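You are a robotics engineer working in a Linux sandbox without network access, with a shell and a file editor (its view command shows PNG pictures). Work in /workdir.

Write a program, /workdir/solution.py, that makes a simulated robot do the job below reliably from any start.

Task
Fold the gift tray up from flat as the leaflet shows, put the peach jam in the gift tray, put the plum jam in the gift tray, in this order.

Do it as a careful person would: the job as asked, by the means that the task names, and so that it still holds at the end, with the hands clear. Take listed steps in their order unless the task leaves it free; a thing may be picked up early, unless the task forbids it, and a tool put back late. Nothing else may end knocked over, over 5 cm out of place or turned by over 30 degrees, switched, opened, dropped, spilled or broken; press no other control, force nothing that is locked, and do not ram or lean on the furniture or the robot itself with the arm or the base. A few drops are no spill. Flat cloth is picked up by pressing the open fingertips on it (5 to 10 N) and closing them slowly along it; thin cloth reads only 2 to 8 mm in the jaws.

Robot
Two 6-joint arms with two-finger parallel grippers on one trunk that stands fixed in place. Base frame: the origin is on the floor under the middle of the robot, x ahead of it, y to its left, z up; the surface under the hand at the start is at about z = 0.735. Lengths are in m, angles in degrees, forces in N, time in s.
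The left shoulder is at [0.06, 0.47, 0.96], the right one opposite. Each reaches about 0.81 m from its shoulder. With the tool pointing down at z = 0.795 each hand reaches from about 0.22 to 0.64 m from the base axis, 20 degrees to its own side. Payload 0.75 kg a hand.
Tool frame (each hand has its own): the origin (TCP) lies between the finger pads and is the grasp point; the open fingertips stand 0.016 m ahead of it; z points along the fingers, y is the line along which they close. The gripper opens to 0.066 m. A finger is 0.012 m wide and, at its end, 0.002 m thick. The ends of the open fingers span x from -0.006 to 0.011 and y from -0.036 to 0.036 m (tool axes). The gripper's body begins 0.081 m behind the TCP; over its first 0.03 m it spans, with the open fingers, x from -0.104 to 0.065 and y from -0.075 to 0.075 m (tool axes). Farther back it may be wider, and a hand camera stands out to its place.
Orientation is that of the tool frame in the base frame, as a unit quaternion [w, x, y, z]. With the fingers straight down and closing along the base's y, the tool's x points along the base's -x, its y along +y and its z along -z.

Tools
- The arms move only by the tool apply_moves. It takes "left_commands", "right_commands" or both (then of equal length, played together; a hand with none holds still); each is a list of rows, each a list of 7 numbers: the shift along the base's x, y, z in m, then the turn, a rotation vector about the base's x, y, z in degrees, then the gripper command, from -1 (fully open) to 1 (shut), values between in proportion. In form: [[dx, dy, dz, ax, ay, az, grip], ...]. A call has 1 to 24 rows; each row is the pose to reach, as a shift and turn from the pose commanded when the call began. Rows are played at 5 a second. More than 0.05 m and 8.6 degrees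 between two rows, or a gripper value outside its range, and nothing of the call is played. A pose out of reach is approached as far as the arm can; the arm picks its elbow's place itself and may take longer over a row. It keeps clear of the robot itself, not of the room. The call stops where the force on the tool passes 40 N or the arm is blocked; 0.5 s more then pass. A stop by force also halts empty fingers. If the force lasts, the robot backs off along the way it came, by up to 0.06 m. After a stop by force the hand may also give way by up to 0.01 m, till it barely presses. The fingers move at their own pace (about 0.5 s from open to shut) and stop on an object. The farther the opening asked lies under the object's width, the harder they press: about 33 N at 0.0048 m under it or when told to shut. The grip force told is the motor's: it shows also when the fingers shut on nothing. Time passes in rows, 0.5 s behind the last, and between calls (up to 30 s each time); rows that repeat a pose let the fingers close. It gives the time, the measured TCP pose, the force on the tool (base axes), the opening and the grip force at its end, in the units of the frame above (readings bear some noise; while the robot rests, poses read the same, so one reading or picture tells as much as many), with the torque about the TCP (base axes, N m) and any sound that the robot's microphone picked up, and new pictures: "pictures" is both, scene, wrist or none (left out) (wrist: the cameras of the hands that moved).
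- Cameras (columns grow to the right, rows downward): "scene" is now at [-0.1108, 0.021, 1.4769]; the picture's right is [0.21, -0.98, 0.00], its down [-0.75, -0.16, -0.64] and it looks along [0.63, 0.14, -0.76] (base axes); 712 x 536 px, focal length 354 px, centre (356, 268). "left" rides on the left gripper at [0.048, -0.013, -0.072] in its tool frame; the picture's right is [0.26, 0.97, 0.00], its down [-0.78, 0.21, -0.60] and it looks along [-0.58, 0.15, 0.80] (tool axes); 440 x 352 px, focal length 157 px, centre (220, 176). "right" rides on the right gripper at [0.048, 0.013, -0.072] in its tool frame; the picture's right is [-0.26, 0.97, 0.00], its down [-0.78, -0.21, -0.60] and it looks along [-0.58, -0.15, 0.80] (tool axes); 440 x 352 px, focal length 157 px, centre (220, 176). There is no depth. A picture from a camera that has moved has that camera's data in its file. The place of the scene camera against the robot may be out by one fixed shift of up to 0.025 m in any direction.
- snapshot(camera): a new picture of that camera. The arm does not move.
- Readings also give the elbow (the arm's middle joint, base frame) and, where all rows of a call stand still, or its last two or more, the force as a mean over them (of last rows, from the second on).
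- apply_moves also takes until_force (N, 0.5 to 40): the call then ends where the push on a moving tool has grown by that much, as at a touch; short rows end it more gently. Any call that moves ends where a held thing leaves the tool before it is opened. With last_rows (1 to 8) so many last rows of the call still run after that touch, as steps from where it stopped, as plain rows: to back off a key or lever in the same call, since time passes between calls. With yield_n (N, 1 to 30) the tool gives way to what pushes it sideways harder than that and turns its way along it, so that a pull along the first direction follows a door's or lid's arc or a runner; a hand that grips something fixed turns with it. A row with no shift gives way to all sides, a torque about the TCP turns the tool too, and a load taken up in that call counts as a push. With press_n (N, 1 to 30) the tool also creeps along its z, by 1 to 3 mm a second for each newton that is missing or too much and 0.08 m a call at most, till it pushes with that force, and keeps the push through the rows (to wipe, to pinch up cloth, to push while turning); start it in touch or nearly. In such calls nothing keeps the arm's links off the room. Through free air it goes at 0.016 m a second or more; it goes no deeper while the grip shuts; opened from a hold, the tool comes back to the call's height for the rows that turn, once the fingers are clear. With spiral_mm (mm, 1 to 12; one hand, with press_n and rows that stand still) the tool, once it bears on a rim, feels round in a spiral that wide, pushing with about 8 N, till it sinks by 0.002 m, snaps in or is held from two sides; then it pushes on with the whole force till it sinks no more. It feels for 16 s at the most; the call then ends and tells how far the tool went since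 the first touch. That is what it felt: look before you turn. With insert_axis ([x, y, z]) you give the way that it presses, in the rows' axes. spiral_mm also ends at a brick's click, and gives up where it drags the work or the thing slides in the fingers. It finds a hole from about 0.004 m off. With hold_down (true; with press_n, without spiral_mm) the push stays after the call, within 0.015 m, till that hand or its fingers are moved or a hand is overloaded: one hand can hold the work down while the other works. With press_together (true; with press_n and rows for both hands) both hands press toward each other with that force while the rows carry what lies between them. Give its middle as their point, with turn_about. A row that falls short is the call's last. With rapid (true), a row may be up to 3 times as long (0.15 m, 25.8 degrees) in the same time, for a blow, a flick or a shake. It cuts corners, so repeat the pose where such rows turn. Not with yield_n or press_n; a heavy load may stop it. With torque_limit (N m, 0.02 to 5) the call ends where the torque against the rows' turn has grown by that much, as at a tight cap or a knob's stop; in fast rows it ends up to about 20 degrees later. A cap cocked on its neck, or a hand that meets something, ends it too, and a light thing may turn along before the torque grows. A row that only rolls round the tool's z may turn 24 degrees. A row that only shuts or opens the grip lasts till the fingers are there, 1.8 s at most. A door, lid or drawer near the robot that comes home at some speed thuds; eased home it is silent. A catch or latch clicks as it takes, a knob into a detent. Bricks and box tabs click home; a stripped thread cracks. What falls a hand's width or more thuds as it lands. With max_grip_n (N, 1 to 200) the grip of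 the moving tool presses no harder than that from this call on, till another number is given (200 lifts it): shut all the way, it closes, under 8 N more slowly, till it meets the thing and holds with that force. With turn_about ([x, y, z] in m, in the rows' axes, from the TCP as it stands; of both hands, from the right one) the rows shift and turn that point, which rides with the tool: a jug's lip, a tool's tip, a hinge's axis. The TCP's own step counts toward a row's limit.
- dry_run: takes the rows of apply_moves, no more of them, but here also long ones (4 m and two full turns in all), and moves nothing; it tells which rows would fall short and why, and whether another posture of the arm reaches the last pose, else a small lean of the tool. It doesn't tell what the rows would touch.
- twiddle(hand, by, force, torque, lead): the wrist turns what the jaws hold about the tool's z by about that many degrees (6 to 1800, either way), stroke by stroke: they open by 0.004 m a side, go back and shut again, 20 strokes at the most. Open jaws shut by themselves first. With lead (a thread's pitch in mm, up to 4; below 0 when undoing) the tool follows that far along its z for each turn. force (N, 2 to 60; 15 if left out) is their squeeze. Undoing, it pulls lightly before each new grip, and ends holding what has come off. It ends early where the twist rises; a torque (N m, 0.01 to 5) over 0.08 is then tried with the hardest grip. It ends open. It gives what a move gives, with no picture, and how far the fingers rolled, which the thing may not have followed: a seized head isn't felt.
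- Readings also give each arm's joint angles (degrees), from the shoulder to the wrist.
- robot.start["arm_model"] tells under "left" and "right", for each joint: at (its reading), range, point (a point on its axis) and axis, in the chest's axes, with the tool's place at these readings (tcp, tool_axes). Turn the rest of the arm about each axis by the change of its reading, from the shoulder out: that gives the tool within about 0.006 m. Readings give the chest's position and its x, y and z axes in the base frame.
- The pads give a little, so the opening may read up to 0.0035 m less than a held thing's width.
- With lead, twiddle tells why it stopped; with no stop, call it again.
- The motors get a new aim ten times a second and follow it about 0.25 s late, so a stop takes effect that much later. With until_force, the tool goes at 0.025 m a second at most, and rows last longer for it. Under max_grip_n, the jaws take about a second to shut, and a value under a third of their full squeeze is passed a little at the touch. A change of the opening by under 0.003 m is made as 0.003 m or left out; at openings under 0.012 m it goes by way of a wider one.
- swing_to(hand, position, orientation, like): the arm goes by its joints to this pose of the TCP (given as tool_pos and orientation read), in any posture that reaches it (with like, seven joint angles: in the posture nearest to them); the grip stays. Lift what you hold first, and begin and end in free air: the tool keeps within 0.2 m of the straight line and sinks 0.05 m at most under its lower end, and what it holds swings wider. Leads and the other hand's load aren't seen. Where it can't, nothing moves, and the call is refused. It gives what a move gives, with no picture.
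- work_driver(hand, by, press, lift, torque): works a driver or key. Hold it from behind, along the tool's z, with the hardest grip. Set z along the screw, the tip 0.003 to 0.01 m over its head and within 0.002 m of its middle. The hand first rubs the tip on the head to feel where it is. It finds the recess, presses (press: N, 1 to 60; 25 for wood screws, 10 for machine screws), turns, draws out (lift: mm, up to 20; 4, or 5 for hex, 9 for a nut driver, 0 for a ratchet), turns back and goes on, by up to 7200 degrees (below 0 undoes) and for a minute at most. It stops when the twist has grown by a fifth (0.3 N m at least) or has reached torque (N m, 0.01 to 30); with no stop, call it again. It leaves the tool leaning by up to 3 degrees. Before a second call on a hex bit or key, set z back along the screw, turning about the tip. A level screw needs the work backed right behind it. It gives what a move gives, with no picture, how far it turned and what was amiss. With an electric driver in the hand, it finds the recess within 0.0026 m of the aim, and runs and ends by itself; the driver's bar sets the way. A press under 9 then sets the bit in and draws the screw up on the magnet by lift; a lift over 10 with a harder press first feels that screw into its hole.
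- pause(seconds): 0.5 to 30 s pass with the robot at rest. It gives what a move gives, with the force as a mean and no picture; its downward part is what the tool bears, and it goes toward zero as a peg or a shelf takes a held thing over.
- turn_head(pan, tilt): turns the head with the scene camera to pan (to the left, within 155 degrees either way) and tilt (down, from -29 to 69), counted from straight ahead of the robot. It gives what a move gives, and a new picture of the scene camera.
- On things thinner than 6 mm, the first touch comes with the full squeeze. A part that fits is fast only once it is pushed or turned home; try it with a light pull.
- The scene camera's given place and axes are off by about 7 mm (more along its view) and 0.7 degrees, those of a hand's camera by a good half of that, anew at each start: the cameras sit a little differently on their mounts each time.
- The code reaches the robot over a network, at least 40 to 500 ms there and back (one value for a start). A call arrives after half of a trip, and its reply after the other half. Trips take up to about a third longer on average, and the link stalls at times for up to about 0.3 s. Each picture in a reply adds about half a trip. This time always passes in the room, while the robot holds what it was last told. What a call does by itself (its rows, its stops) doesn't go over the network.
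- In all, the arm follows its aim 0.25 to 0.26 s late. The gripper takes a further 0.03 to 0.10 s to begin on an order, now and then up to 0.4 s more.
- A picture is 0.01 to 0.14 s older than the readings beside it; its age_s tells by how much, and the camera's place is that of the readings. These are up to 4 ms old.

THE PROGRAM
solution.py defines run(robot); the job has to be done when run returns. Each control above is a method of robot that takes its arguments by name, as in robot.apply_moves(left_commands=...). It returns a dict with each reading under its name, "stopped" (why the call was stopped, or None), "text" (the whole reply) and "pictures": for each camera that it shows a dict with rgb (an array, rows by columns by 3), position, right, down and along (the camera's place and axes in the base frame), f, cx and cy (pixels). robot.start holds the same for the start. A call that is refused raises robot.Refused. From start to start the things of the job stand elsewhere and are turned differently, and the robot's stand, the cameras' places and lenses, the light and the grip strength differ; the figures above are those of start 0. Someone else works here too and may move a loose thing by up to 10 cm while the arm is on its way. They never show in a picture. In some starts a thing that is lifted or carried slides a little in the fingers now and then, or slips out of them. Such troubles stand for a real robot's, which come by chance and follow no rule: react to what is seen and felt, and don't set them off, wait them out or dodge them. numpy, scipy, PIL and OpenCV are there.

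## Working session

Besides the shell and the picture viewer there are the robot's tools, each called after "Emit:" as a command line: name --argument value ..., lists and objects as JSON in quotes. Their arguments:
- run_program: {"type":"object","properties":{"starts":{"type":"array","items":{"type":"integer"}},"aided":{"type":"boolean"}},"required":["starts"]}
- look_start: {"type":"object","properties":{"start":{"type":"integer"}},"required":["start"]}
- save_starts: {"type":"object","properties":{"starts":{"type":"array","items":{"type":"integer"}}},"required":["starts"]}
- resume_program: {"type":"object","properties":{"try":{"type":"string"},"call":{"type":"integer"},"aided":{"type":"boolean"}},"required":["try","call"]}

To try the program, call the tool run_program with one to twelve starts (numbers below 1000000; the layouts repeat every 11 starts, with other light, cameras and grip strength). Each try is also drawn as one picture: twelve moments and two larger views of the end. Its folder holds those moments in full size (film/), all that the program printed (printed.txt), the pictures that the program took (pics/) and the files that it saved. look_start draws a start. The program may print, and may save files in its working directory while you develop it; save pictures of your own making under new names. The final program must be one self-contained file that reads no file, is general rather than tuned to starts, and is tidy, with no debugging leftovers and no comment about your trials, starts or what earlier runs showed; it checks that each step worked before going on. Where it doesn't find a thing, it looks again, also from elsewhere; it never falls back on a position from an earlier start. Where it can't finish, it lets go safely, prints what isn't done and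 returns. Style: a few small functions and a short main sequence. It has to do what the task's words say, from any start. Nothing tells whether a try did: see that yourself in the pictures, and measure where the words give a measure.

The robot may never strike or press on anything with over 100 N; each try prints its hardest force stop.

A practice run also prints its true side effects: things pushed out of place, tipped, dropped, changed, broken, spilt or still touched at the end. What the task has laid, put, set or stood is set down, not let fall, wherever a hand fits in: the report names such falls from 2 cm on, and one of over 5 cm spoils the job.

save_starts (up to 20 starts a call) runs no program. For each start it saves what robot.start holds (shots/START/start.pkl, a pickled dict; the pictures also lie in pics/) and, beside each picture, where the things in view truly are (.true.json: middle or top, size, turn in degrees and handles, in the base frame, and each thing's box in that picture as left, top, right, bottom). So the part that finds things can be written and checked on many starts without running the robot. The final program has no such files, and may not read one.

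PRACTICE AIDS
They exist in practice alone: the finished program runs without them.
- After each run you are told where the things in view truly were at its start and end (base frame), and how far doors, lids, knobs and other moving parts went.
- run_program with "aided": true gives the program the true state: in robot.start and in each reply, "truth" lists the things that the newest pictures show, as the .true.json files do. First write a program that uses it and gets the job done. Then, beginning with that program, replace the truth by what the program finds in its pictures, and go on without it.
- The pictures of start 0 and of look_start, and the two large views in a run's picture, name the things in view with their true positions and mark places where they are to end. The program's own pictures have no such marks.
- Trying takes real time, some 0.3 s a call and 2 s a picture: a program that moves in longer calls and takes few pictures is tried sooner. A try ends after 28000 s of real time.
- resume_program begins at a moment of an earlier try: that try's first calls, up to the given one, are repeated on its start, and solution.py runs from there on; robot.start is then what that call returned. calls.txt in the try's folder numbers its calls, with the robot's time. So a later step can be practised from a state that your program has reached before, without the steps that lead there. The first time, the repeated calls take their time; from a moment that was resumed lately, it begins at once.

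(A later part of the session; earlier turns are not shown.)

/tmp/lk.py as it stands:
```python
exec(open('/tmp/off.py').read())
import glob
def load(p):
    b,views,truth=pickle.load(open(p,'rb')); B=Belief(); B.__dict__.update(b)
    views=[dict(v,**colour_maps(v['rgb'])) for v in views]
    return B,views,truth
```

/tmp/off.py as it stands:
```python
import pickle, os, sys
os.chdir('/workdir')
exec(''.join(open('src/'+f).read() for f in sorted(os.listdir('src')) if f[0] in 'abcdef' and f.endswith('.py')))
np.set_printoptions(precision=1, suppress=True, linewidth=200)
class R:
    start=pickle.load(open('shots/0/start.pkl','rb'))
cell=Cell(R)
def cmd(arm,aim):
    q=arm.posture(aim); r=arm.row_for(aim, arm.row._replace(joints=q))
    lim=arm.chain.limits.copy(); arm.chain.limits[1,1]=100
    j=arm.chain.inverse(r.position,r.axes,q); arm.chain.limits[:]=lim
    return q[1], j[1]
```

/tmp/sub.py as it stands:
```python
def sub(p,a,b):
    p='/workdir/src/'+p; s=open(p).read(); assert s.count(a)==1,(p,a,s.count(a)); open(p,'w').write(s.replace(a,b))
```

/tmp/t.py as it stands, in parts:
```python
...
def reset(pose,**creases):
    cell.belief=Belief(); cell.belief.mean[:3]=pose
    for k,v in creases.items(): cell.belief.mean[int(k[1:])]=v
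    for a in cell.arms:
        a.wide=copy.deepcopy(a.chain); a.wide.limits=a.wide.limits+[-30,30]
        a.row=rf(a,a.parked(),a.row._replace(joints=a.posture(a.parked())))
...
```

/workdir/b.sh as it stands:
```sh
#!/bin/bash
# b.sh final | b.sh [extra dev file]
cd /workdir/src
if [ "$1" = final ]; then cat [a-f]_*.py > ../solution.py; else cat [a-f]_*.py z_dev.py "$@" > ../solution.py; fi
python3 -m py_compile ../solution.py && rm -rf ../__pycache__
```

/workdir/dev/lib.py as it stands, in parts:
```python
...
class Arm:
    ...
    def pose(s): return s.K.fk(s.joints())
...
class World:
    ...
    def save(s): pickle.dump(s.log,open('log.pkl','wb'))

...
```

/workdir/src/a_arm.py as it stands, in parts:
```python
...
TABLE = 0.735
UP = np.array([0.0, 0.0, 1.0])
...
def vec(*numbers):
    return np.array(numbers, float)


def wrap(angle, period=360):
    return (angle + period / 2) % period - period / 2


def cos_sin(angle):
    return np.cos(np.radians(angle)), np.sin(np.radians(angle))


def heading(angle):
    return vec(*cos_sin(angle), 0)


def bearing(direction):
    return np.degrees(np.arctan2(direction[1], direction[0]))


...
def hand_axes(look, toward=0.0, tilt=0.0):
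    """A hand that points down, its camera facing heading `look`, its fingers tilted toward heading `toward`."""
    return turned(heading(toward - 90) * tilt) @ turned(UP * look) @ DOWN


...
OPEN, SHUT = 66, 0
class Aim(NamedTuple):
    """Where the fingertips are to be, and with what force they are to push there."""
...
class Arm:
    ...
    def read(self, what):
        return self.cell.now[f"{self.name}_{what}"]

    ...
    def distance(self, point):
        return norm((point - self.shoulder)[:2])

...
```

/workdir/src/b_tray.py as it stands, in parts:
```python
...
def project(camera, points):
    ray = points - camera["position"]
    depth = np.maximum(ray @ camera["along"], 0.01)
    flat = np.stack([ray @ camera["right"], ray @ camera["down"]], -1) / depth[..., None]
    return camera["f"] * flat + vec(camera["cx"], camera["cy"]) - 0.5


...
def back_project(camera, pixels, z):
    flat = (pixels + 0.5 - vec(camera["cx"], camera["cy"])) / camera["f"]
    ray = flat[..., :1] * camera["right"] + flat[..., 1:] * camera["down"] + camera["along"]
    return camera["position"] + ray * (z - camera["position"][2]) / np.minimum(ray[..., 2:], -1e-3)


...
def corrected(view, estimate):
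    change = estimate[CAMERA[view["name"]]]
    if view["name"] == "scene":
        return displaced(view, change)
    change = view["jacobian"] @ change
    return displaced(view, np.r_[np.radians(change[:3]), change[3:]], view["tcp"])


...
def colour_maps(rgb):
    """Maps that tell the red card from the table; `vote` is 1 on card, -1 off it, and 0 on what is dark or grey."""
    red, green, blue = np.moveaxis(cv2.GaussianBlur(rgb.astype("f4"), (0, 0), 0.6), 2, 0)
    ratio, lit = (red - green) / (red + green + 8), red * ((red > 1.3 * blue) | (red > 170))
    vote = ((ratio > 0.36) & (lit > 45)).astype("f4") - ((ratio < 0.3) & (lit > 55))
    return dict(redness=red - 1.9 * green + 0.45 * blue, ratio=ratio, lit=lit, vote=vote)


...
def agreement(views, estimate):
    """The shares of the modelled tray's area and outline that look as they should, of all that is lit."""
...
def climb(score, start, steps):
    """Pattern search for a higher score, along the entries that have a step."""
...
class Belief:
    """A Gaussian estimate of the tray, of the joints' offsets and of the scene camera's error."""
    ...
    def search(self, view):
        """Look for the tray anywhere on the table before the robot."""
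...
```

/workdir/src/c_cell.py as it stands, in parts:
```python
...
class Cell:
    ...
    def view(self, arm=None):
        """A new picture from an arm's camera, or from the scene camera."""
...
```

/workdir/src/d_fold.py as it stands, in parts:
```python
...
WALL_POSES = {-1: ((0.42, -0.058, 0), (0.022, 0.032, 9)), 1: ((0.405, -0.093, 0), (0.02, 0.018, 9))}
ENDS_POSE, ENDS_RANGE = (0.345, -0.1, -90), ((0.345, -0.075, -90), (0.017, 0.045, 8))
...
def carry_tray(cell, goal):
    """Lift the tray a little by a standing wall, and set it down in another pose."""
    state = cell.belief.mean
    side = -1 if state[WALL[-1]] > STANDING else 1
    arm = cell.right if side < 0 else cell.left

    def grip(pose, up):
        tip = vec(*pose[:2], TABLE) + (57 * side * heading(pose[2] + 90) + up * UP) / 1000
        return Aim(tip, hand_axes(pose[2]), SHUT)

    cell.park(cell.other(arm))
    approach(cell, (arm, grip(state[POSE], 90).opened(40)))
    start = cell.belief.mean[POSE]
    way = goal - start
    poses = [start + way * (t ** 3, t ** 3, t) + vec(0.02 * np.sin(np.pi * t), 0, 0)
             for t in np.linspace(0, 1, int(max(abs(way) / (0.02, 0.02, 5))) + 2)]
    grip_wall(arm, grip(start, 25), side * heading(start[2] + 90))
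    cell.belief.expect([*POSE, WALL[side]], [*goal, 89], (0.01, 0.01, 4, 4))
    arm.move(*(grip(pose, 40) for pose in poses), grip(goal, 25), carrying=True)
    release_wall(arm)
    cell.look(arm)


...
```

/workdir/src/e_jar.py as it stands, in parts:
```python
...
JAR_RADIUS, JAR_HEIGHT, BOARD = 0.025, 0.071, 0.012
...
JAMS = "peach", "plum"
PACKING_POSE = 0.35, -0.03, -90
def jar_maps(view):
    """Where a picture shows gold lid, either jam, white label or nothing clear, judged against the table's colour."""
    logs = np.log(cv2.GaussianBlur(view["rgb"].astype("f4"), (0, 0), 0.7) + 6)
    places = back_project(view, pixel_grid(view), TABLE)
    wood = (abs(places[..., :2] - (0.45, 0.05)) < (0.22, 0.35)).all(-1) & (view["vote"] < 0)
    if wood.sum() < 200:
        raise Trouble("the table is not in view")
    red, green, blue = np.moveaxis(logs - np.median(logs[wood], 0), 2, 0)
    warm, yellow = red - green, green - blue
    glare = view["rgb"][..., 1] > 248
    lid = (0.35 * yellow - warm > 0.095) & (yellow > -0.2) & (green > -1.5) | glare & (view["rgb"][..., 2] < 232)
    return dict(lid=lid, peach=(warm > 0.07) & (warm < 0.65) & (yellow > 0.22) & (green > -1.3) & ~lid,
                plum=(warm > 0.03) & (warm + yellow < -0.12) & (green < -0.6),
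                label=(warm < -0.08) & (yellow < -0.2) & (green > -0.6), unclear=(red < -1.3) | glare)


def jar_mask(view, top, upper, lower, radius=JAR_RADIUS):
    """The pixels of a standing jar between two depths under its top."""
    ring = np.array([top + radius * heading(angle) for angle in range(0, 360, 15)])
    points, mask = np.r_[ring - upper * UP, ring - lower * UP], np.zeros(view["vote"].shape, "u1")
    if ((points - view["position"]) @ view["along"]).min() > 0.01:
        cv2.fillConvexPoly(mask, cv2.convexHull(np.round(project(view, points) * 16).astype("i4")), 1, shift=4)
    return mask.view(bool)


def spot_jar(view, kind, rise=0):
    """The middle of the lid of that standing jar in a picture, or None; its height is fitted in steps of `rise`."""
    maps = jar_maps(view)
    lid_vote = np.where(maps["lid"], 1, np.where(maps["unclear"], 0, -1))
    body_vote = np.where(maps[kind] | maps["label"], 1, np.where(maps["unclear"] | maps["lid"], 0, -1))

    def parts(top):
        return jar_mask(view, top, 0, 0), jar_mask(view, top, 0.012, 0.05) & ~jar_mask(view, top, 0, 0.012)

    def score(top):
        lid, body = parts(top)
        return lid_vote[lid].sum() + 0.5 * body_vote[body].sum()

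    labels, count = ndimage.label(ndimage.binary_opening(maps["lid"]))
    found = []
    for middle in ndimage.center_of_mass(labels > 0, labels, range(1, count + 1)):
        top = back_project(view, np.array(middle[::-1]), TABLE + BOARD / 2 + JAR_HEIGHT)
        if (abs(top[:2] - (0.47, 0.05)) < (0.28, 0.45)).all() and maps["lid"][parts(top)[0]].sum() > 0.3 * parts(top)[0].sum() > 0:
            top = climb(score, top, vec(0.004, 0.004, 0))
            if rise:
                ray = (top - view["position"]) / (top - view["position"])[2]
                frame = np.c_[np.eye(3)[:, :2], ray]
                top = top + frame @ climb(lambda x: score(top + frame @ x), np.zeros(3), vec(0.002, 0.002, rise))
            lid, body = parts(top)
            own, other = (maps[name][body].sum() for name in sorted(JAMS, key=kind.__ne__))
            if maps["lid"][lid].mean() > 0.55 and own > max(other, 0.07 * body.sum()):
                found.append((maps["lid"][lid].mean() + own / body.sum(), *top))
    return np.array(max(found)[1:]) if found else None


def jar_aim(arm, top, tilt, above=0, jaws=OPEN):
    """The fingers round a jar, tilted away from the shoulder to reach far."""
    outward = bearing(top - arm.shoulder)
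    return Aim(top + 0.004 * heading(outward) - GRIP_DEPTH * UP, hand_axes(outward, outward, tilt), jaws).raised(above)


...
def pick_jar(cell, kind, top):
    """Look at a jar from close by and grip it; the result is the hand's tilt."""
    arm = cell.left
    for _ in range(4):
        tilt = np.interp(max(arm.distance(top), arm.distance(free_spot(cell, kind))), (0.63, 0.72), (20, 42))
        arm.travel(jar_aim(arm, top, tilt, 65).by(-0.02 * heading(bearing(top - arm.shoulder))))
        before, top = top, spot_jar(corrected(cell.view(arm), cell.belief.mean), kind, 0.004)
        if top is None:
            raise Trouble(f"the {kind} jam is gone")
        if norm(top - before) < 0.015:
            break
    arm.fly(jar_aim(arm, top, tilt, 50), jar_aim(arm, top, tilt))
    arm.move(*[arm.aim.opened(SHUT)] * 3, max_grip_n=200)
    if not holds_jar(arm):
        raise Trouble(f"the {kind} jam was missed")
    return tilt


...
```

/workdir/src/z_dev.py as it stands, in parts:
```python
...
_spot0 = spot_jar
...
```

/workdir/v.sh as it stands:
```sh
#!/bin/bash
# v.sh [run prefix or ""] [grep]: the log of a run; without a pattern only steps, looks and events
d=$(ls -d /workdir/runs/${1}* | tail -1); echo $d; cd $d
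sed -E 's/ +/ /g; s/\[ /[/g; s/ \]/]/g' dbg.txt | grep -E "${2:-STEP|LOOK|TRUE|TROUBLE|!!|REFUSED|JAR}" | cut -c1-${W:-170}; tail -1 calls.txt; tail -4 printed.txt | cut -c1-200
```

View /tmp/v/a.png

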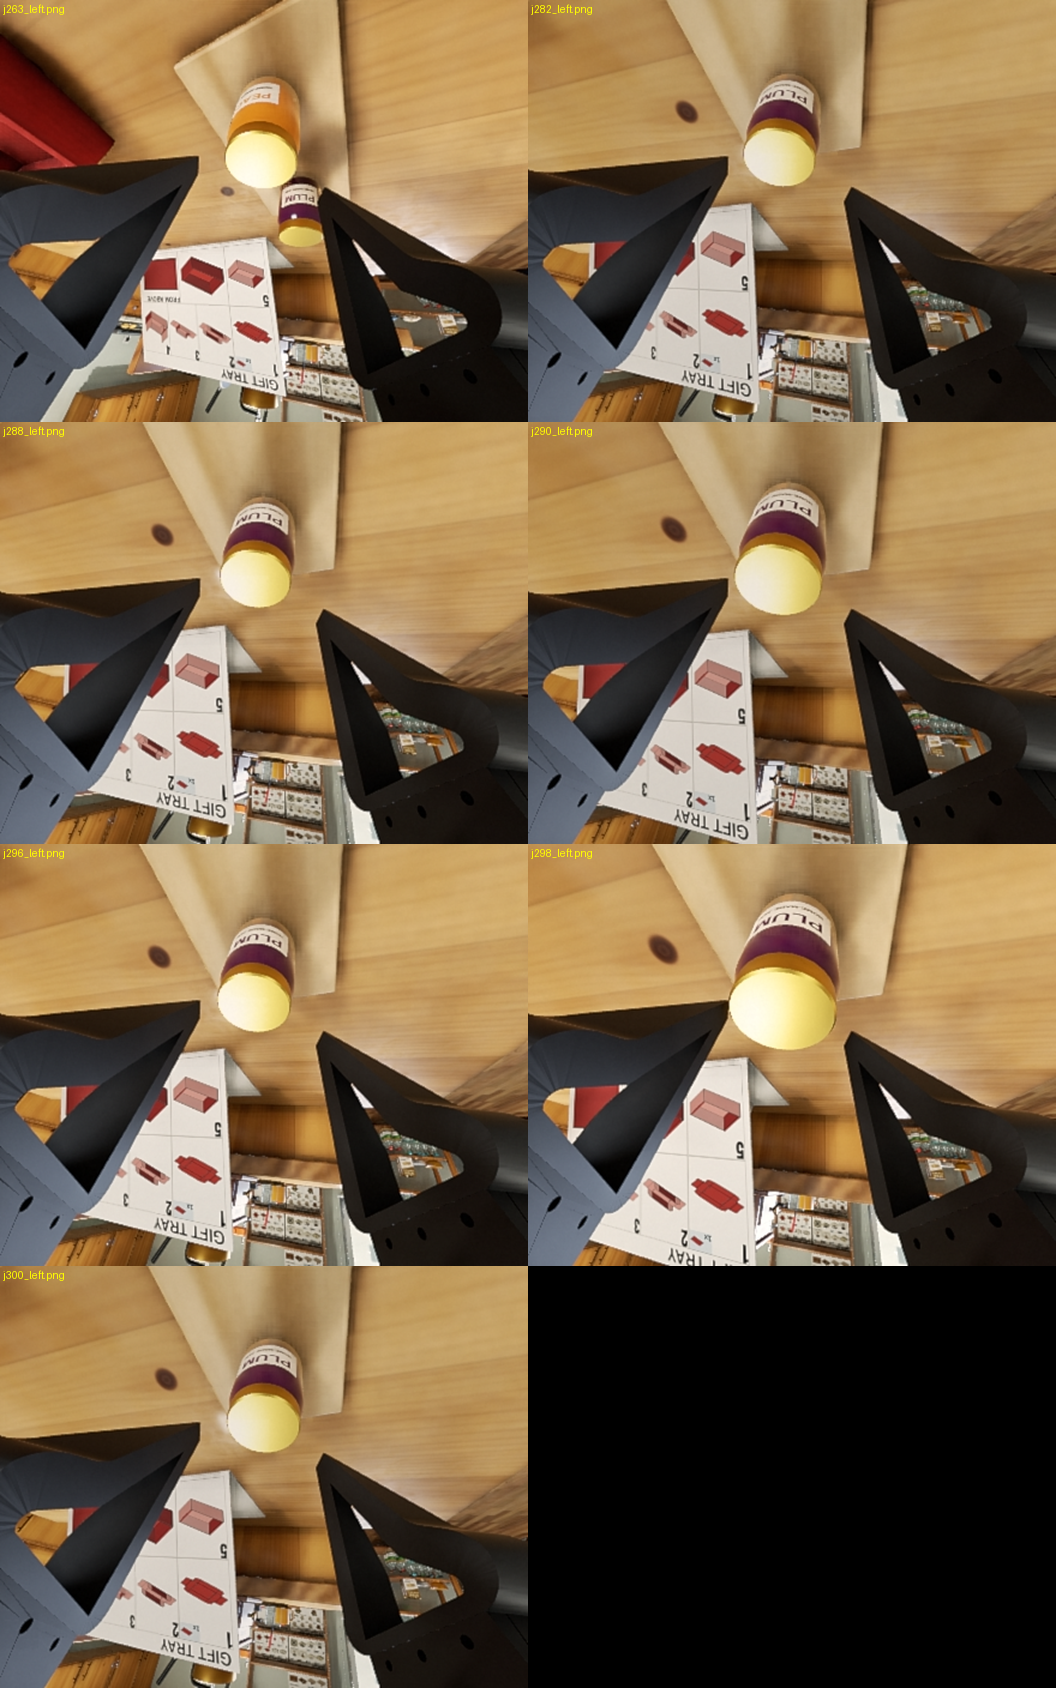

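```bash
cd /workdir; cat > /tmp/j1.py <<'EOF'
exec(open('/tmp/off.py').read())
import glob,re
lay={0:(.559,.241,.461,.292),1:(.624,.245,.515,.237),2:(.396,.23,.475,.308),3:(.546,.294,.451,.239),4:(.385,.29,.47,.22),5:(.42,.238,.529,.253),6:(.601,.229,.492,.242),7:(.447,.326,.532,.256),8:(.389,.352,.451,.261),9:(.42,.232,.529,.239),10:(.392,.224,.469,.303)}
E={'left':[], 'scene':[]}
for f in sorted(glob.glob('runs/0[89]*/jar*.pkl')):
    v,kind,rise,T=pickle.load(open(f,'rb')); s=int(re.search(r'start(\d+)',f)[1])
    if v['name']!=sys.argv[1]: continue
    if v['name']=='left': true=np.r_[lay[s%11][:2] if kind=='peach' else lay[s%11][2:],0.8175]
    elif kind+' jam' in T: true=np.add(T[kind+' jam']['centre'],(0,0,0.0355))
    else: continue
    v=dict(v,**colour_maps(v['rgb'])); t=spot_jar(v,kind,rise)
    if t is None: print(f[5:],'NONE'); continue
    e=1000*(t-true); E[v['name']].append(e)
    if norm(e[:2])>(9 if rise else 15) or abs(e[2])>9: print(f[5:],e)
e=np.array(E[sys.argv[1]]); print(len(e),'mean',e.mean(0),'sd',e.std(0),'max',abs(e).max(0))
EOF
python3 /tmp/j1.py left; cp src/e_jar.py /tmp/e_jar.old; cat > /tmp/p.py <<'EOF'
exec(open('/tmp/sub.py').read())
sub('e_jar.py','''    lid = (0.35 * yellow - warm > 0.095) & (yellow > -0.2) & (green > -1.5) | glare & (view["rgb"][..., 2] < 232)
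''','''    lid = (0.35 * yellow - warm > 0.095) & (yellow > -0.2) & (green > -1.5) | glare & (view["rgb"][..., 2] < 232)
    lid |= ndimage.binary_propagation(ndimage.binary_opening(lid, iterations=2), mask=glare)
''')
EOF
python3 /tmp/p.py; echo; python3 /tmp/j1.py left;  python3 /tmp/j1.py scene
```

```text
081_start11/jar310_peach.pkl [13.8 -9.5 -5.5]
081_start11/jar332_peach.pkl NONE
081_start11/jar337_plum.pkl [12.5 -9.8 -6.5]
081_start17/jar277_plum.pkl [-2.1  5.5 -9.5]
081_start9/jar278_plum.pkl [  3.3   0.  -11.5]
082_start103/jar375_peach.pkl [ 8.3 -5.  -3.5]
082_start103/jar392_plum.pkl [10.3 -3.9 -4.5]
082_start106/jar484_peach.pkl [10.3 -2.7 -3.5]
082_start106/jar501_plum.pkl [ 9.1 -2.7 -5.5]
086_start101/jar456_peach.pkl [ 7.8 -6.1 -5.5]
086_start105/jar246_peach.pkl [ 4.7  7.9 -8.5]
086_start107/jar641_peach.pkl [6.3 6.6 2.5]
086_start107/jar658_plum.pkl [ 8.9 -2.7 -2.5]
089_start106/jar302_peach.pkl [12.3 -4.6 -5.5]
089_start106/jar319_plum.pkl [13.3 -1.9 -9.5]
090_start106/jar259_peach.pkl [10.8 -3.  -3.5]
090_start106/jar276_plum.pkl [ 21.   -2.6 -25.5]
090_start106/jar280_plum.pkl [ 11.5  -2.7 -10.5]
090_start110/jar246_peach.pkl [ 9.1 -7.2 -5.5]
090_start110/jar263_plum.pkl [ 7.4 -7.5 -3.5]
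092_start377001/jar282_plum.pkl NONE
092_start377001/jar288_plum.pkl [ 14.7   2.5 -24.5]
092_start377001/jar290_plum.pkl NONE
092_start377001/jar296_plum.pkl [ 23.9  -1.4 -40.5]
092_start377001/jar300_plum.pkl [  9.7   2.4 -17.5]
092_start48/jar249_peach.pkl [10.6 -3.  -1.5]
092_start5115/jar269_plum.pkl [ 7.6 -8.3 -1.5]
092_start640217/jar250_peach.pkl [-0.7 10.4 -3.5]
75 mean [ 5.7 -0.7 -4.8] sd [4.9 4.3 6.6] max [23.9 10.4 40.5]

081_start11/jar310_peach.pkl [13.8 -9.5 -5.5]
081_start11/jar332_peach.pkl NONE
081_start11/jar337_plum.pkl [12.5 -9.8 -6.5]
081_start17/jar277_plum.pkl [-2.1  5.5 -9.5]
081_start9/jar278_plum.pkl [  3.3   0.  -11.5]
082_start103/jar375_peach.pkl [ 8.1 -5.  -3.5]
082_start103/jar392_plum.pkl [ 8.9 -3.8 -1.5]
082_start106/jar484_peach.pkl [10.7 -2.8 -3.5]
082_start106/jar501_plum.pkl [ 8.7 -2.5 -4.5]
086_start101/jar456_peach.pkl [ 7.8 -6.1 -5.5]
086_start105/jar246_peach.pkl [ 4.7  7.9 -8.5]
086_start107/jar641_peach.pkl [6.3 6.6 2.5]
086_start107/jar658_plum.pkl [ 8.9 -2.7 -2.5]
089_start106/jar302_peach.pkl [12.3 -4.6 -5.5]
089_start106/jar319_plum.pkl [13.3 -1.9 -9.5]
090_start106/jar259_peach.pkl [12.1 -3.6 -5.5]
090_start106/jar276_plum.pkl [ 21.   -2.6 -25.5]
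090_start106/jar280_plum.pkl [ 11.5  -2.7 -10.5]
090_start110/jar246_peach.pkl [ 9.1 -7.2 -5.5]
090_start110/jar263_plum.pkl [ 7.4 -7.5 -3.5]
092_start377001/jar282_plum.pkl NONE
092_start377001/jar288_plum.pkl [ 14.7   2.5 -24.5]
092_start377001/jar290_plum.pkl NONE
092_start377001/jar296_plum.pkl [ 23.9  -1.4 -40.5]
092_start377001/jar300_plum.pkl [  9.7   2.4 -17.5]
092_start48/jar249_peach.pkl [10.6 -3.  -1.5]
092_start48/jar268_plum.pkl [ 9.1 -2.1 -1.5]
092_start5115/jar269_plum.pkl [ 7.6 -8.3 -1.5]
092_start640217/jar250_peach.pkl [-0.7 10.4 -3.5]
092_start901234/jar293_plum.pkl [ 9.1 -2.6 -3.5]
75 mean [ 5.6 -0.7 -4.6] sd [4.9 4.4 6.7] max [23.9 10.4 40.5]
081_start11/jar307_plum.pkl NONE
081_start11/jar322_plum.pkl NONE
081_start11/jar324_plum.pkl NONE
081_start11/jar326_plum.pkl NONE
081_start11/jar328_peach.pkl [  7.3 -14.5   3.5]
081_start11/jar328_plum.pkl NONE
081_start11/jar330_plum.pkl NONE
082_start105/jar331_peach.pkl [-16.5   7.7  -5.5]
082_start105/jar331_plum.pkl [-0.1 16.1 -5.5]
086_start105/jar241_peach.pkl [-13.8   9.5  -5.5]
220 mean [ 2.8  1.6 -0.9] sd [4.6 4.6 4.5] max [16.5 16.1  5.5]
```

```bash
cd /workdir; cat > /tmp/j2.py <<'EOF'
exec(open('/tmp/off.py').read())
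from PIL import Image
rows=[]
for f in sys.argv[1:]:
    v,kind,rise,T=pickle.load(open('runs/'+f,'rb')); v=dict(v,**colour_maps(v['rgb'])); m=jar_maps(v); a=v['rgb']; b=a//3
    for k,c in (('label',(0,255,255)),('peach',(255,100,0)),('plum',(255,0,255)),('unclear',(0,0,255)),('lid',(255,255,0))): b[m[k]]=c
    if v['name']=='left': sl=np.s_[40:190,150:300]
    else:
        p=project(v,np.array(T[kind+' jam']['centre'])).astype(int); sl=np.s_[p[1]-37:p[1]+38,p[0]-37:p[0]+38]
    rows.append(np.concatenate([cv2.resize(x[sl],(240,240),interpolation=cv2.INTER_NEAREST) for x in (a,b)]))
    if v['name']=='left': print(a[125,180:245:6].tolist())
Image.fromarray(np.concatenate(rows,1)).save('/tmp/v/a.png')
EOF
python3 /tmp/j2.py 092_start377001/jar282_plum.pkl 090_start106/jar276_plum.pkl 081_start11/jar332_peach.pkl 081_start11/jar307_plum.pkl 081_start11/jar322_plum.pkl
```

```text
[[234, 216, 188], [236, 228, 208], [235, 228, 206], [235, 227, 199], [236, 226, 189], [235, 225, 177], [234, 221, 159], [231, 213, 135], [224, 206, 115], [220, 198, 104], [136, 94, 53]]
[[233, 228, 207], [231, 226, 206], [232, 226, 201], [234, 227, 195], [233, 225, 184], [232, 221, 168], [227, 215, 150], [219, 205, 127], [217, 203, 121], [138, 106, 41], [164, 139, 113]]
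[[220, 198, 169], [223, 197, 168], [208, 180, 144], [213, 186, 152], [222, 196, 168], [218, 189, 158], [213, 185, 146], [204, 175, 135], [216, 190, 157], [216, 188, 151], [169, 121, 70]]
```

View /tmp/v/a.png

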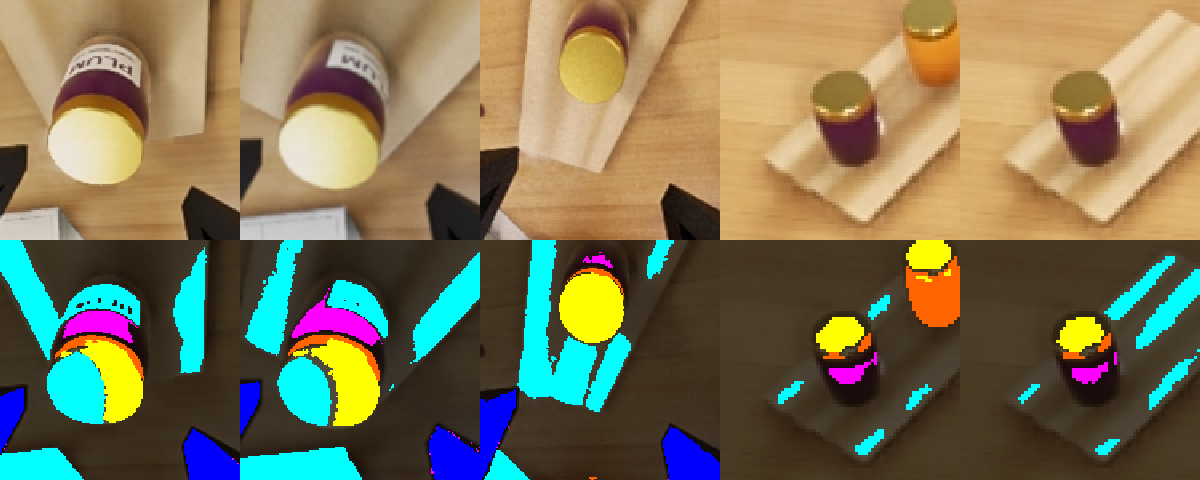

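```bash
cd /workdir; cat > /tmp/p.py <<'EOF'
s=open('/workdir/src/e_jar.py').read()
a=s.index('    glare = view'); b=s.index('def jar_mask')
s=s[:a]+'''    glare = logs[..., 1] > max(np.percentile(logs[..., 1], 99.8) - 0.03, np.log(222))
    lid = (0.35 * yellow - warm > 0.095) & (yellow > -0.2) & (green > -1.5)
    lid |= glare & (logs @ (1, -1, 0) < 0.05) & (logs @ (0, 1, -1) > 0.09)
    lid |= ndimage.binary_propagation(ndimage.binary_opening(lid, iterations=2), mask=glare)
    return dict(lid=lid, peach=(warm > 0.07) & (warm < 0.65) & (yellow > 0.22) & (green > -1.3) & ~lid,
                plum=(warm > 0.03) & (0.4 * warm + yellow < -0.4) & (green < -0.6),
                label=(warm < -0.08) & (yellow < -0.2) & (green > -0.6), unclear=(red < -1.3) | glare)


'''+s[b:]
a=s.index('def spot_jar'); b=s.index('def jar_aim')
s=s[:a]+'''def spot_jar(view, kind, rises=(BOARD / 2,)):
    """The middle of the lid of that standing jar in a picture, or None; it stands one of `rises` over the table."""
    maps = jar_maps(view)
    lid_vote = np.where(maps["lid"], 1, np.where(maps["unclear"], 0, -1))
    body_vote = np.where(maps[kind] | maps["label"], 1, np.where(maps["unclear"] | maps["lid"], 0, -1))

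    def parts(top):
        return jar_mask(view, top, 0, 0), jar_mask(view, top, 0.012, 0.05) & ~jar_mask(view, top, 0, 0.012)

    def score(top):
        lid, body = parts(top)
        return lid_vote[lid].sum() + 0.5 * body_vote[body].sum()

    labels, count = ndimage.label(ndimage.binary_opening(maps["lid"]))
    found = []
    for middle in ndimage.center_of_mass(labels > 0, labels, range(1, count + 1)):
        tops = [back_project(view, np.array(middle[::-1]), TABLE + rise + JAR_HEIGHT) for rise in rises]
        lid = parts(tops[0])[0]
        if (abs(tops[0][:2] - (0.47, 0.05)) < (0.28, 0.45)).all() and maps["lid"][lid].sum() > 0.3 * lid.sum() > 0:
            top = max((climb(score, top, vec(0.004, 0.004, 0)) for top in tops), key=score)
            lid, body = parts(top)
            own, other = (maps[name][body].sum() for name in sorted(JAMS, key=kind.__ne__))
            if maps["lid"][lid].mean() > 0.55 and own > max(other, 0.07 * body.sum()):
                found.append((maps["lid"][lid].mean() + own / body.sum(), *top))
    return np.array(max(found)[1:]) if found else None


'''+s[b:]
s=s.replace('kind, 0.004)','kind, (0, BOARD / 2, BOARD))')
open('/workdir/src/e_jar.py','w').write(s)
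exec(open('/tmp/sub.py').read())
sub('z_dev.py','def spot_jar(view, kind, rise=0):\n    t = _spot0(view, kind, rise)','def spot_jar(view, kind, *rise):\n    t = _spot0(view, kind, *rise)')
EOF
python3 /tmp/p.py; sed -i 's/t=spot_jar(v,kind,rise)/t=spot_jar(v,kind,*([(0,0.006,0.012)] if rise else []))/' /tmp/j1.py; python3 /tmp/j1.py left;  python3 /tmp/j1.py scene; cat /tmp/t5.py; python3 /tmp/t5.py | tail -8
```

```text
081_start11/jar310_peach.pkl [ 8.2 -9.4  0.5]
081_start11/jar332_peach.pkl NONE
081_start11/jar337_plum.pkl [11.8 -9.6 -5.5]
081_start12/jar287_peach.pkl [ 8.8  5.  -5.5]
082_start103/jar375_peach.pkl [ 9.1 -5.8 -5.5]
082_start103/jar392_plum.pkl [11.4 -4.5 -5.5]
082_start105/jar334_peach.pkl [  8.3   6.3 -11.5]
082_start105/jar336_peach.pkl [  5.4   6.8 -11.5]
082_start105/jar353_plum.pkl [  1.4   5.4 -11.5]
082_start106/jar484_peach.pkl [12.3 -3.2 -5.5]
082_start106/jar501_plum.pkl [ 9.  -2.7 -5.5]
086_start105/jar246_peach.pkl [  6.9   8.4 -11.5]
086_start105/jar263_plum.pkl [  2.    6.6 -11.5]
086_start107/jar641_peach.pkl [7.4 6.2 0.5]
086_start107/jar658_plum.pkl [10.7 -4.2 -5.5]
089_start106/jar302_peach.pkl [13.2 -5.5 -5.5]
089_start106/jar319_plum.pkl [10.6 -4.  -5.5]
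090_start106/jar259_peach.pkl [11.6 -3.  -5.5]
090_start106/jar276_plum.pkl [ 9.8 -2.8 -5.5]
090_start106/jar278_plum.pkl [ 9.7 -3.3 -5.5]
090_start106/jar280_plum.pkl [ 9.  -2.6 -5.5]
090_start111/jar266_plum.pkl [  7.6  -3.1 -11.5]
092_start48/jar249_peach.pkl [ 9.3 -2.6  0.5]
092_start5115/jar250_peach.pkl [ 6.3 -7.2  0.5]
092_start5115/jar269_plum.pkl [ 7.1 -8.4  0.5]
092_start640217/jar250_peach.pkl [-3.3 10.8  0.5]
77 mean [ 4.8 -0.6 -3.2] sd [4.  4.3 3.8] max [13.2 10.8 11.5]
081_start11/jar307_plum.pkl NONE
081_start11/jar322_plum.pkl NONE
081_start11/jar324_plum.pkl NONE
081_start11/jar326_plum.pkl NONE
081_start11/jar328_peach.pkl [  7.3 -14.5   3.5]
081_start11/jar328_plum.pkl NONE
081_start11/jar330_plum.pkl NONE
082_start105/jar331_peach.pkl [-16.5   7.7  -5.5]
082_start16/jar244_plum.pkl NONE
082_start16/jar259_plum.pkl NONE
082_start16/jar261_plum.pkl NONE
086_start105/jar241_peach.pkl [-13.8   9.5  -5.5]
217 mean [ 3.   1.7 -0.8] sd [4.6 4.5 4.5] max [16.5 14.5  5.5]
exec(open('/tmp/lk.py').read())
import json
for s in range(20):
    st=pickle.load(open(f'shots/{s}/start.pkl','rb')); out=[]
    for n in 'scene','left':
        v=dict(st['pictures'][n],**colour_maps(st['pictures'][n]['rgb']))
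        tr=json.load(open(glob.glob(f'shots/{s}/pics/*_{n}.true.json')[0]))
        tr={t['name']:t for t in (tr if isinstance(tr,list) else tr['things'])}
        for k in SPOTS:
            try: t=spot_jar(v,k)
            except Trouble as e: t=None
            g=tr.get(k+' jam')
            out.append('%s %s %s'%(n[0],k,None if t is None else np.round(1000*(t[:2]-g['centre'][:2])).astype(int) if g else '?'))
    print(s,*out,sep=' | ')Traceback (most recent call last):
  File "/tmp/t5.py", line 9, in <module>
    for k in SPOTS:
             ^^^^^
NameError: name 'SPOTS' is not defined. Did you mean: 'SLOT'?
```

```bash
cd /workdir; sed -i 's/in SPOTS/in JAMS/' /tmp/t5.py; python3 /tmp/t5.py | cut -c1-130; cat > /tmp/j3.py <<'EOF'
exec(open('/tmp/off.py').read().replace("exec(''.join(","exec((''.join(").replace("f.endswith('.py')))","f.endswith('.py'))).replace('            if maps[\"lid\"][lid].mean() > 0.55','            print(top*1000,maps[\"lid\"][lid].mean(),own,other,body.sum())\\n            if maps[\"lid\"][lid].mean() > 0.55'))"))
for f in sys.argv[1:]:
    v,kind,rise,T=pickle.load(open('runs/'+f,'rb')); v=dict(v,**colour_maps(v['rgb'])); print(f, T[kind+' jam']['centre']); spot_jar(v,kind)
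EOF
python3 /tmp/j3.py 081_start11/jar307_plum.pkl 082_start16/jar244_plum.pkl;  python3 /tmp/j2.py 092_start377001/jar282_plum.pkl 081_start11/jar307_plum.pkl 082_start16/jar244_plum.pkl 082_start105/jar331_peach.pkl
```

```text
0 | s peach [3 3] | s plum [2 1] | l peach None | l plum None
1 | s peach [19 20] | s plum [19 19] | l peach [ 4 19] | l plum [ 1 13]
2 | s peach [ 6 -4] | s plum [ 6 -4] | l peach [6 1] | l plum None
3 | s peach [-5 10] | s plum [-2  6] | l peach [ 11 -12] | l plum [ 6 -7]
4 | s peach [ -3 -17] | s plum [ -2 -13] | l peach [19 20] | l plum [15 16]
5 | s peach [12 21] | s plum [ 9 26] | l peach None | l plum None
6 | s peach [ -5 -20] | s plum [ -1 -20] | l peach [  5 -10] | l plum [  4 -10]
7 | s peach [ 17 -22] | s plum [ 18 -20] | l peach [-21   3] | l plum [-20   9]
8 | s peach [41  8] | s plum [42  3] | l peach [-1 14] | l plum [-1 11]
9 | s peach [13 10] | s plum [14 13] | l peach [-1 -6] | l plum [ 3 -8]
10 | s peach [-21 -29] | s plum [-22 -31] | l peach [9 3] | l plum [12 -2]
11 | s peach None | s plum None | l peach [ 4 15] | l plum None
12 | s peach [ 3 29] | s plum [ 6 31] | l peach [-3 14] | l plum [0 9]
13 | s peach [ 1 22] | s plum [ 3 24] | l peach [2 1] | l plum [0 4]
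14 | s peach [2 9] | s plum [6 9] | l peach [ 16 -12] | l plum [ 12 -11]
15 | s peach [ 8 15] | s plum [13 20] | l peach [11 11] | l plum [5 9]
16 | s peach [-5 30] | s plum None | l peach None | l plum None
17 | s peach [-1  7] | s plum [3 6] | l peach [ 3 -9] | l plum None
18 | s peach [-16  -8] | s plum [-14  -5] | l peach [-7  3] | l plum [-8  9]
19 | s peach [  6 -29] | s plum [  9 -28] | l peach [ 0 21] | l plum [ 3 16]
081_start11/jar307_plum.pkl [0.461, 0.292, 0.782]
[564.1 235.1 812. ] 0.5948717948717949 0 156 172
[473.4 294.7 812. ] 0.5194805194805194 89 0 181
082_start16/jar244_plum.pkl [0.529, 0.253, 0.782]
[534.8 255.4 812. ] 0.6585365853658537 0 0 107
[420.6 241.4 812. ] 0.7628205128205128 0 21 119
[[234, 216, 188], [236, 228, 208], [235, 228, 206], [235, 227, 199], [236, 226, 189], [235, 225, 177], [234, 221, 159], [231, 213, 135], [224, 206, 115], [220, 198, 104], [136, 94, 53]]
```

View /tmp/v/a.png

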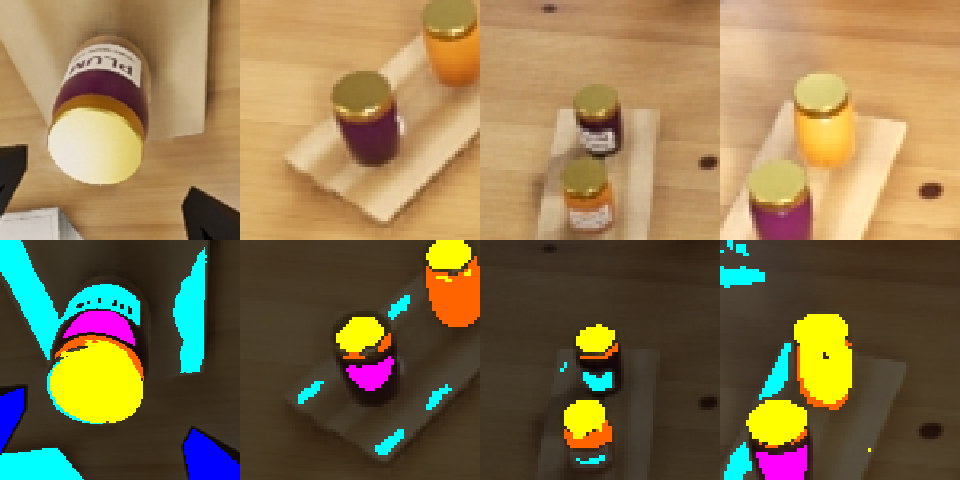

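```bash
cd /workdir; cat > /tmp/p.py <<'EOF'
exec(open('/tmp/sub.py').read())
sub('e_jar.py','(0.4 * warm + yellow < -0.4)','(np.minimum(warm, 0.6) + yellow < -0.12)')
sub('e_jar.py','lid = (0.35 * yellow - warm > 0.095) & (yellow > -0.2)','lid = (0.35 * yellow - warm > 0.095) & (warm < 0.02) & (yellow > -0.2)')
sub('e_jar.py','peach=(warm > 0.07)','peach=(warm > 0.02)')
sub('e_jar.py','.mean() > 0.55 and','.mean() > 0.42 and')
EOF
python3 /tmp/p.py; python3 /tmp/j1.py left | grep -E "NONE|mean";  python3 /tmp/j1.py scene
```

```text
081_start11/jar332_peach.pkl NONE
77 mean [ 6.4 -1.4 -4.3] sd [3.7 4.3 3.1] max [14.2  9.9 11.5]
081_start11/jar326_plum.pkl [14.   6.3 -5.5]
081_start11/jar328_peach.pkl [  7.3 -14.5   3.5]
081_start11/jar328_plum.pkl [12.8 -9.9 -5.5]
082_start105/jar331_peach.pkl [-14.3   9.8  -5.5]
082_start105/jar331_plum.pkl [-2.  16.1 -5.5]
086_start105/jar241_peach.pkl [-12.8   9.5  -5.5]
226 mean [ 3.6  1.7 -1. ] sd [4.7 4.6 4.5] max [14.5 16.1  5.5]
```

Emit:
save_starts --starts '[200,201,202,203,204,205,206,207,208,209,210,211,212,213,214,215,216,217,218,219]'

```text
shots/200: start.pkl, pics/000_scene.true.json, pics/000_right.true.json, pics/000_left.true.json
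shots/201: start.pkl, pics/000_scene.true.json, pics/000_right.true.json, pics/000_left.true.json
shots/202: start.pkl, pics/000_scene.true.json, pics/000_right.true.json, pics/000_left.true.json
shots/203: start.pkl, pics/000_scene.true.json, pics/000_right.true.json, pics/000_left.true.json
shots/204: start.pkl, pics/000_scene.true.json, pics/000_right.true.json, pics/000_left.true.json
shots/205: start.pkl, pics/000_scene.true.json, pics/000_right.true.json, pics/000_left.true.json
shots/206: start.pkl, pics/000_scene.true.json, pics/000_right.true.json, pics/000_left.true.json
shots/207: start.pkl, pics/000_scene.true.json, pics/000_right.true.json, pics/000_left.true.json
shots/208: start.pkl, pics/000_scene.true.json, pics/000_right.true.json, pics/000_left.true.json
shots/209: start.pkl, pics/000_scene.true.json, pics/000_right.true.json, pics/000_left.true.json
shots/210: start.pkl, pics/000_scene.true.json, pics/000_right.true.json, pics/000_left.true.json
shots/211: start.pkl, pics/000_scene.true.json, pics/000_right.true.json, pics/000_left.true.json
shots/212: start.pkl, pics/000_scene.true.json, pics/000_right.true.json, pics/000_left.true.json
shots/213: start.pkl, pics/000_scene.true.json, pics/000_right.true.json, pics/000_left.true.json
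shots/214: start.pkl, pics/000_scene.true.json, pics/000_right.true.json, pics/000_left.true.json
shots/215: start.pkl, pics/000_scene.true.json, pics/000_right.true.json, pics/000_left.true.json
shots/216: start.pkl, pics/000_scene.true.json, pics/000_right.true.json, pics/000_left.true.json
shots/217: start.pkl, pics/000_scene.true.json, pics/000_right.true.json, pics/000_left.true.json
shots/218: start.pkl, pics/000_scene.true.json, pics/000_right.true.json, pics/000_left.true.json
shots/219: start.pkl, pics/000_scene.true.json, pics/000_right.true.json, pics/000_left.true.json
```

Emit:
save_starts --starts '[220,221,222,223,224,225,226,227,228,229,230,231,232,233,234,235,236,237,238,239]'

```text
shots/220: start.pkl, pics/000_scene.true.json, pics/000_right.true.json, pics/000_left.true.json
shots/221: start.pkl, pics/000_scene.true.json, pics/000_right.true.json, pics/000_left.true.json
shots/222: start.pkl, pics/000_scene.true.json, pics/000_right.true.json, pics/000_left.true.json
shots/223: start.pkl, pics/000_scene.true.json, pics/000_right.true.json, pics/000_left.true.json
shots/224: start.pkl, pics/000_scene.true.json, pics/000_right.true.json, pics/000_left.true.json
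shots/225: start.pkl, pics/000_scene.true.json, pics/000_right.true.json, pics/000_left.true.json
shots/226: start.pkl, pics/000_scene.true.json, pics/000_right.true.json, pics/000_left.true.json
shots/227: start.pkl, pics/000_scene.true.json, pics/000_right.true.json, pics/000_left.true.json
shots/228: start.pkl, pics/000_scene.true.json, pics/000_right.true.json, pics/000_left.true.json
shots/229: start.pkl, pics/000_scene.true.json, pics/000_right.true.json, pics/000_left.true.json
shots/230: start.pkl, pics/000_scene.true.json, pics/000_right.true.json, pics/000_left.true.json
shots/231: start.pkl, pics/000_scene.true.json, pics/000_right.true.json, pics/000_left.true.json
shots/232: start.pkl, pics/000_scene.true.json, pics/000_right.true.json, pics/000_left.true.json
shots/233: start.pkl, pics/000_scene.true.json, pics/000_right.true.json, pics/000_left.true.json
shots/234: start.pkl, pics/000_scene.true.json, pics/000_right.true.json, pics/000_left.true.json
shots/235: start.pkl, pics/000_scene.true.json, pics/000_right.true.json, pics/000_left.true.json
shots/236: start.pkl, pics/000_scene.true.json, pics/000_right.true.json, pics/000_left.true.json
shots/237: start.pkl, pics/000_scene.true.json, pics/000_right.true.json, pics/000_left.true.json
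shots/238: start.pkl, pics/000_scene.true.json, pics/000_right.true.json, pics/000_left.true.json
shots/239: start.pkl, pics/000_scene.true.json, pics/000_right.true.json, pics/000_left.true.json
```

```bash
cd /workdir; cat > /tmp/t9.py <<'EOF'
exec(open('/tmp/lk.py').read())
import json
from PIL import Image
tiles=[]
for s in sorted(int(x) for x in os.listdir('shots')):
    st=pickle.load(open(f'shots/{s}/start.pkl','rb')); out=[]
    v=dict(st['pictures']['scene'],name='scene',pixel_area=(90/st['pictures']['scene']['f'])**2,**colour_maps(st['pictures']['scene']['rgb']))
    tr=json.load(open(glob.glob(f'shots/{s}/pics/*_scene.true.json')[0]))
    tr={t['name']:t for t in (tr if isinstance(tr,list) else tr['things'])}
    B=Belief(); ok=B.search(v); g=tr['gift tray']; ag=agreement([v],B.mean); bad=not ok or min(ag)<0.88 or abs(wrap(B.mean[2]-g['yaw'],180))>3
    out.append('tray %s %s %.0f agr %.2f %.2f'%(ok,np.round(1000*(B.mean[:2]-g['centre'][:2])),wrap(B.mean[2]-g['yaw'],180),*ag))
    for k in JAMS:
        t=spot_jar(corrected(v,B.mean),k); g2=tr.get(k+' jam')
        e=None if t is None else 1000*(t[:2]-g2['centre'][:2]-B.mean[:2]+g['centre'][:2]) if g2 else '?'
        bad|=g2 is not None and (t is None or norm(e)>15) or (g2 is None and t is not None)
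        out.append('%s %s'%(k,e if g2 else ('hidden',e)))
    if bad:
        print(s,*out,sep=' | ',flush=True); tiles.append(cv2.resize(v['rgb'][110:400,120:520],None,fx=1,fy=1))
if tiles: Image.fromarray(np.concatenate([np.concatenate((tiles+[tiles[0]*0]*3)[i:i+3],1) for i in range(0,len(tiles),3)])).save('/tmp/v/a.png')
EOF
python3 /tmp/t9.py
```

```text
232 | tray True [ -2. -21.] -1 agr 0.99 0.99 | peach [16.3  0.7] | plum [11.1  4.1]
239 | tray True [20. -2.] 1 agr 0.97 0.99 | peach [11.8  9.2] | plum [3.9 8.2]
```

```bash
cd /workdir; ./b.sh; cat > /tmp/t10.py <<'EOF'
exec(open('/tmp/t.py').read().split("for d in itertools")[0])
for name,p0,goal,cr in (('w1',WALL_POSES[-1][0],WALL_POSES[1][0],dict(c4=87)),('w2',WALL_POSES[1][0],ENDS_POSE,dict(c4=87,c3=87)),('ends',ENDS_POSE,ENDS_POSE,dict(c4=87,c3=87)),('pack',(0.345,-0.05,-90),PACKING_POSE,dict(c4=87,c3=87))):
    row=''
    for a in range(0,360,45):
        c=''
        for turn in (-35,0,35):
            reset(np.add(p0,np.r_[0.11*heading(a)[:2],turn]),**cr)
            try: carry_tray(cell,np.array(goal)); c+='.'
            except Trouble: c+='X'
        row+=' '+c
    print(name,row)
EOF
python3 /tmp/t10.py
```

```text
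w1  ..X XXX ..X ... ... ... ... ...
w2  ... ..X ... ... ... ... ... ...
ends  ... X.. X.. X.. X.. X.. X.. ...
pack  X.. X.. X.. X.. X.. X.. X.. X..
```

```bash
cd /workdir; cat > /tmp/p.py <<'EOF'
exec(open('/tmp/sub.py').read())
sub('d_fold.py','''    arm = cell.right if side < 0 else cell.left

    def grip(pose, up):
        tip = vec(*pose[:2], TABLE) + (57 * side * heading(pose[2] + 90) + up * UP) / 1000
        return Aim(tip, hand_axes(pose[2]), SHUT)
''','''    arm, middle = cell.right if side < 0 else cell.left, vec(*state[:2], TABLE)
    tilt = np.interp(arm.distance(middle), (0.59, 0.66), (0, 35)) * cos_sin(state[2] - bearing(middle - arm.shoulder))[0]
    flip = 180 * (state[2] < -105)

    def grip(pose, up):
        tip = vec(*pose[:2], TABLE) + (57 * side * heading(pose[2] + 90) + up * UP) / 1000
        return Aim(tip, hand_axes(pose[2] + flip, pose[2], tilt), SHUT)
''')
EOF
python3 /tmp/p.py; python3 /tmp/t10.py; W=110 ./v.sh 090_start112 "STEP"
```

```text
w1  ... X.. ... ... ... ... ... ...
w2  ... ... ... ... ... ... ... ...
ends  ... ... ... ... ... ... ... ...
pack  ... ... ... ... ... ... ... ...
/workdir/runs/090_start112
STEP #2 fold_tray
STEP #4 shove_blank
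STEP #15 fold_wall right
STEP #66 carry_tray
STEP #77 fold_wall left
STEP #113 carry_tray
STEP #124 fold_ears right
STEP #143 fold_ears left
STEP #162 fold_end left
STEP #207 fold_end right
STEP #246 pack_jar peach
STEP #265 pack_jar plum
282 515.4 s snapshot
All done.
```

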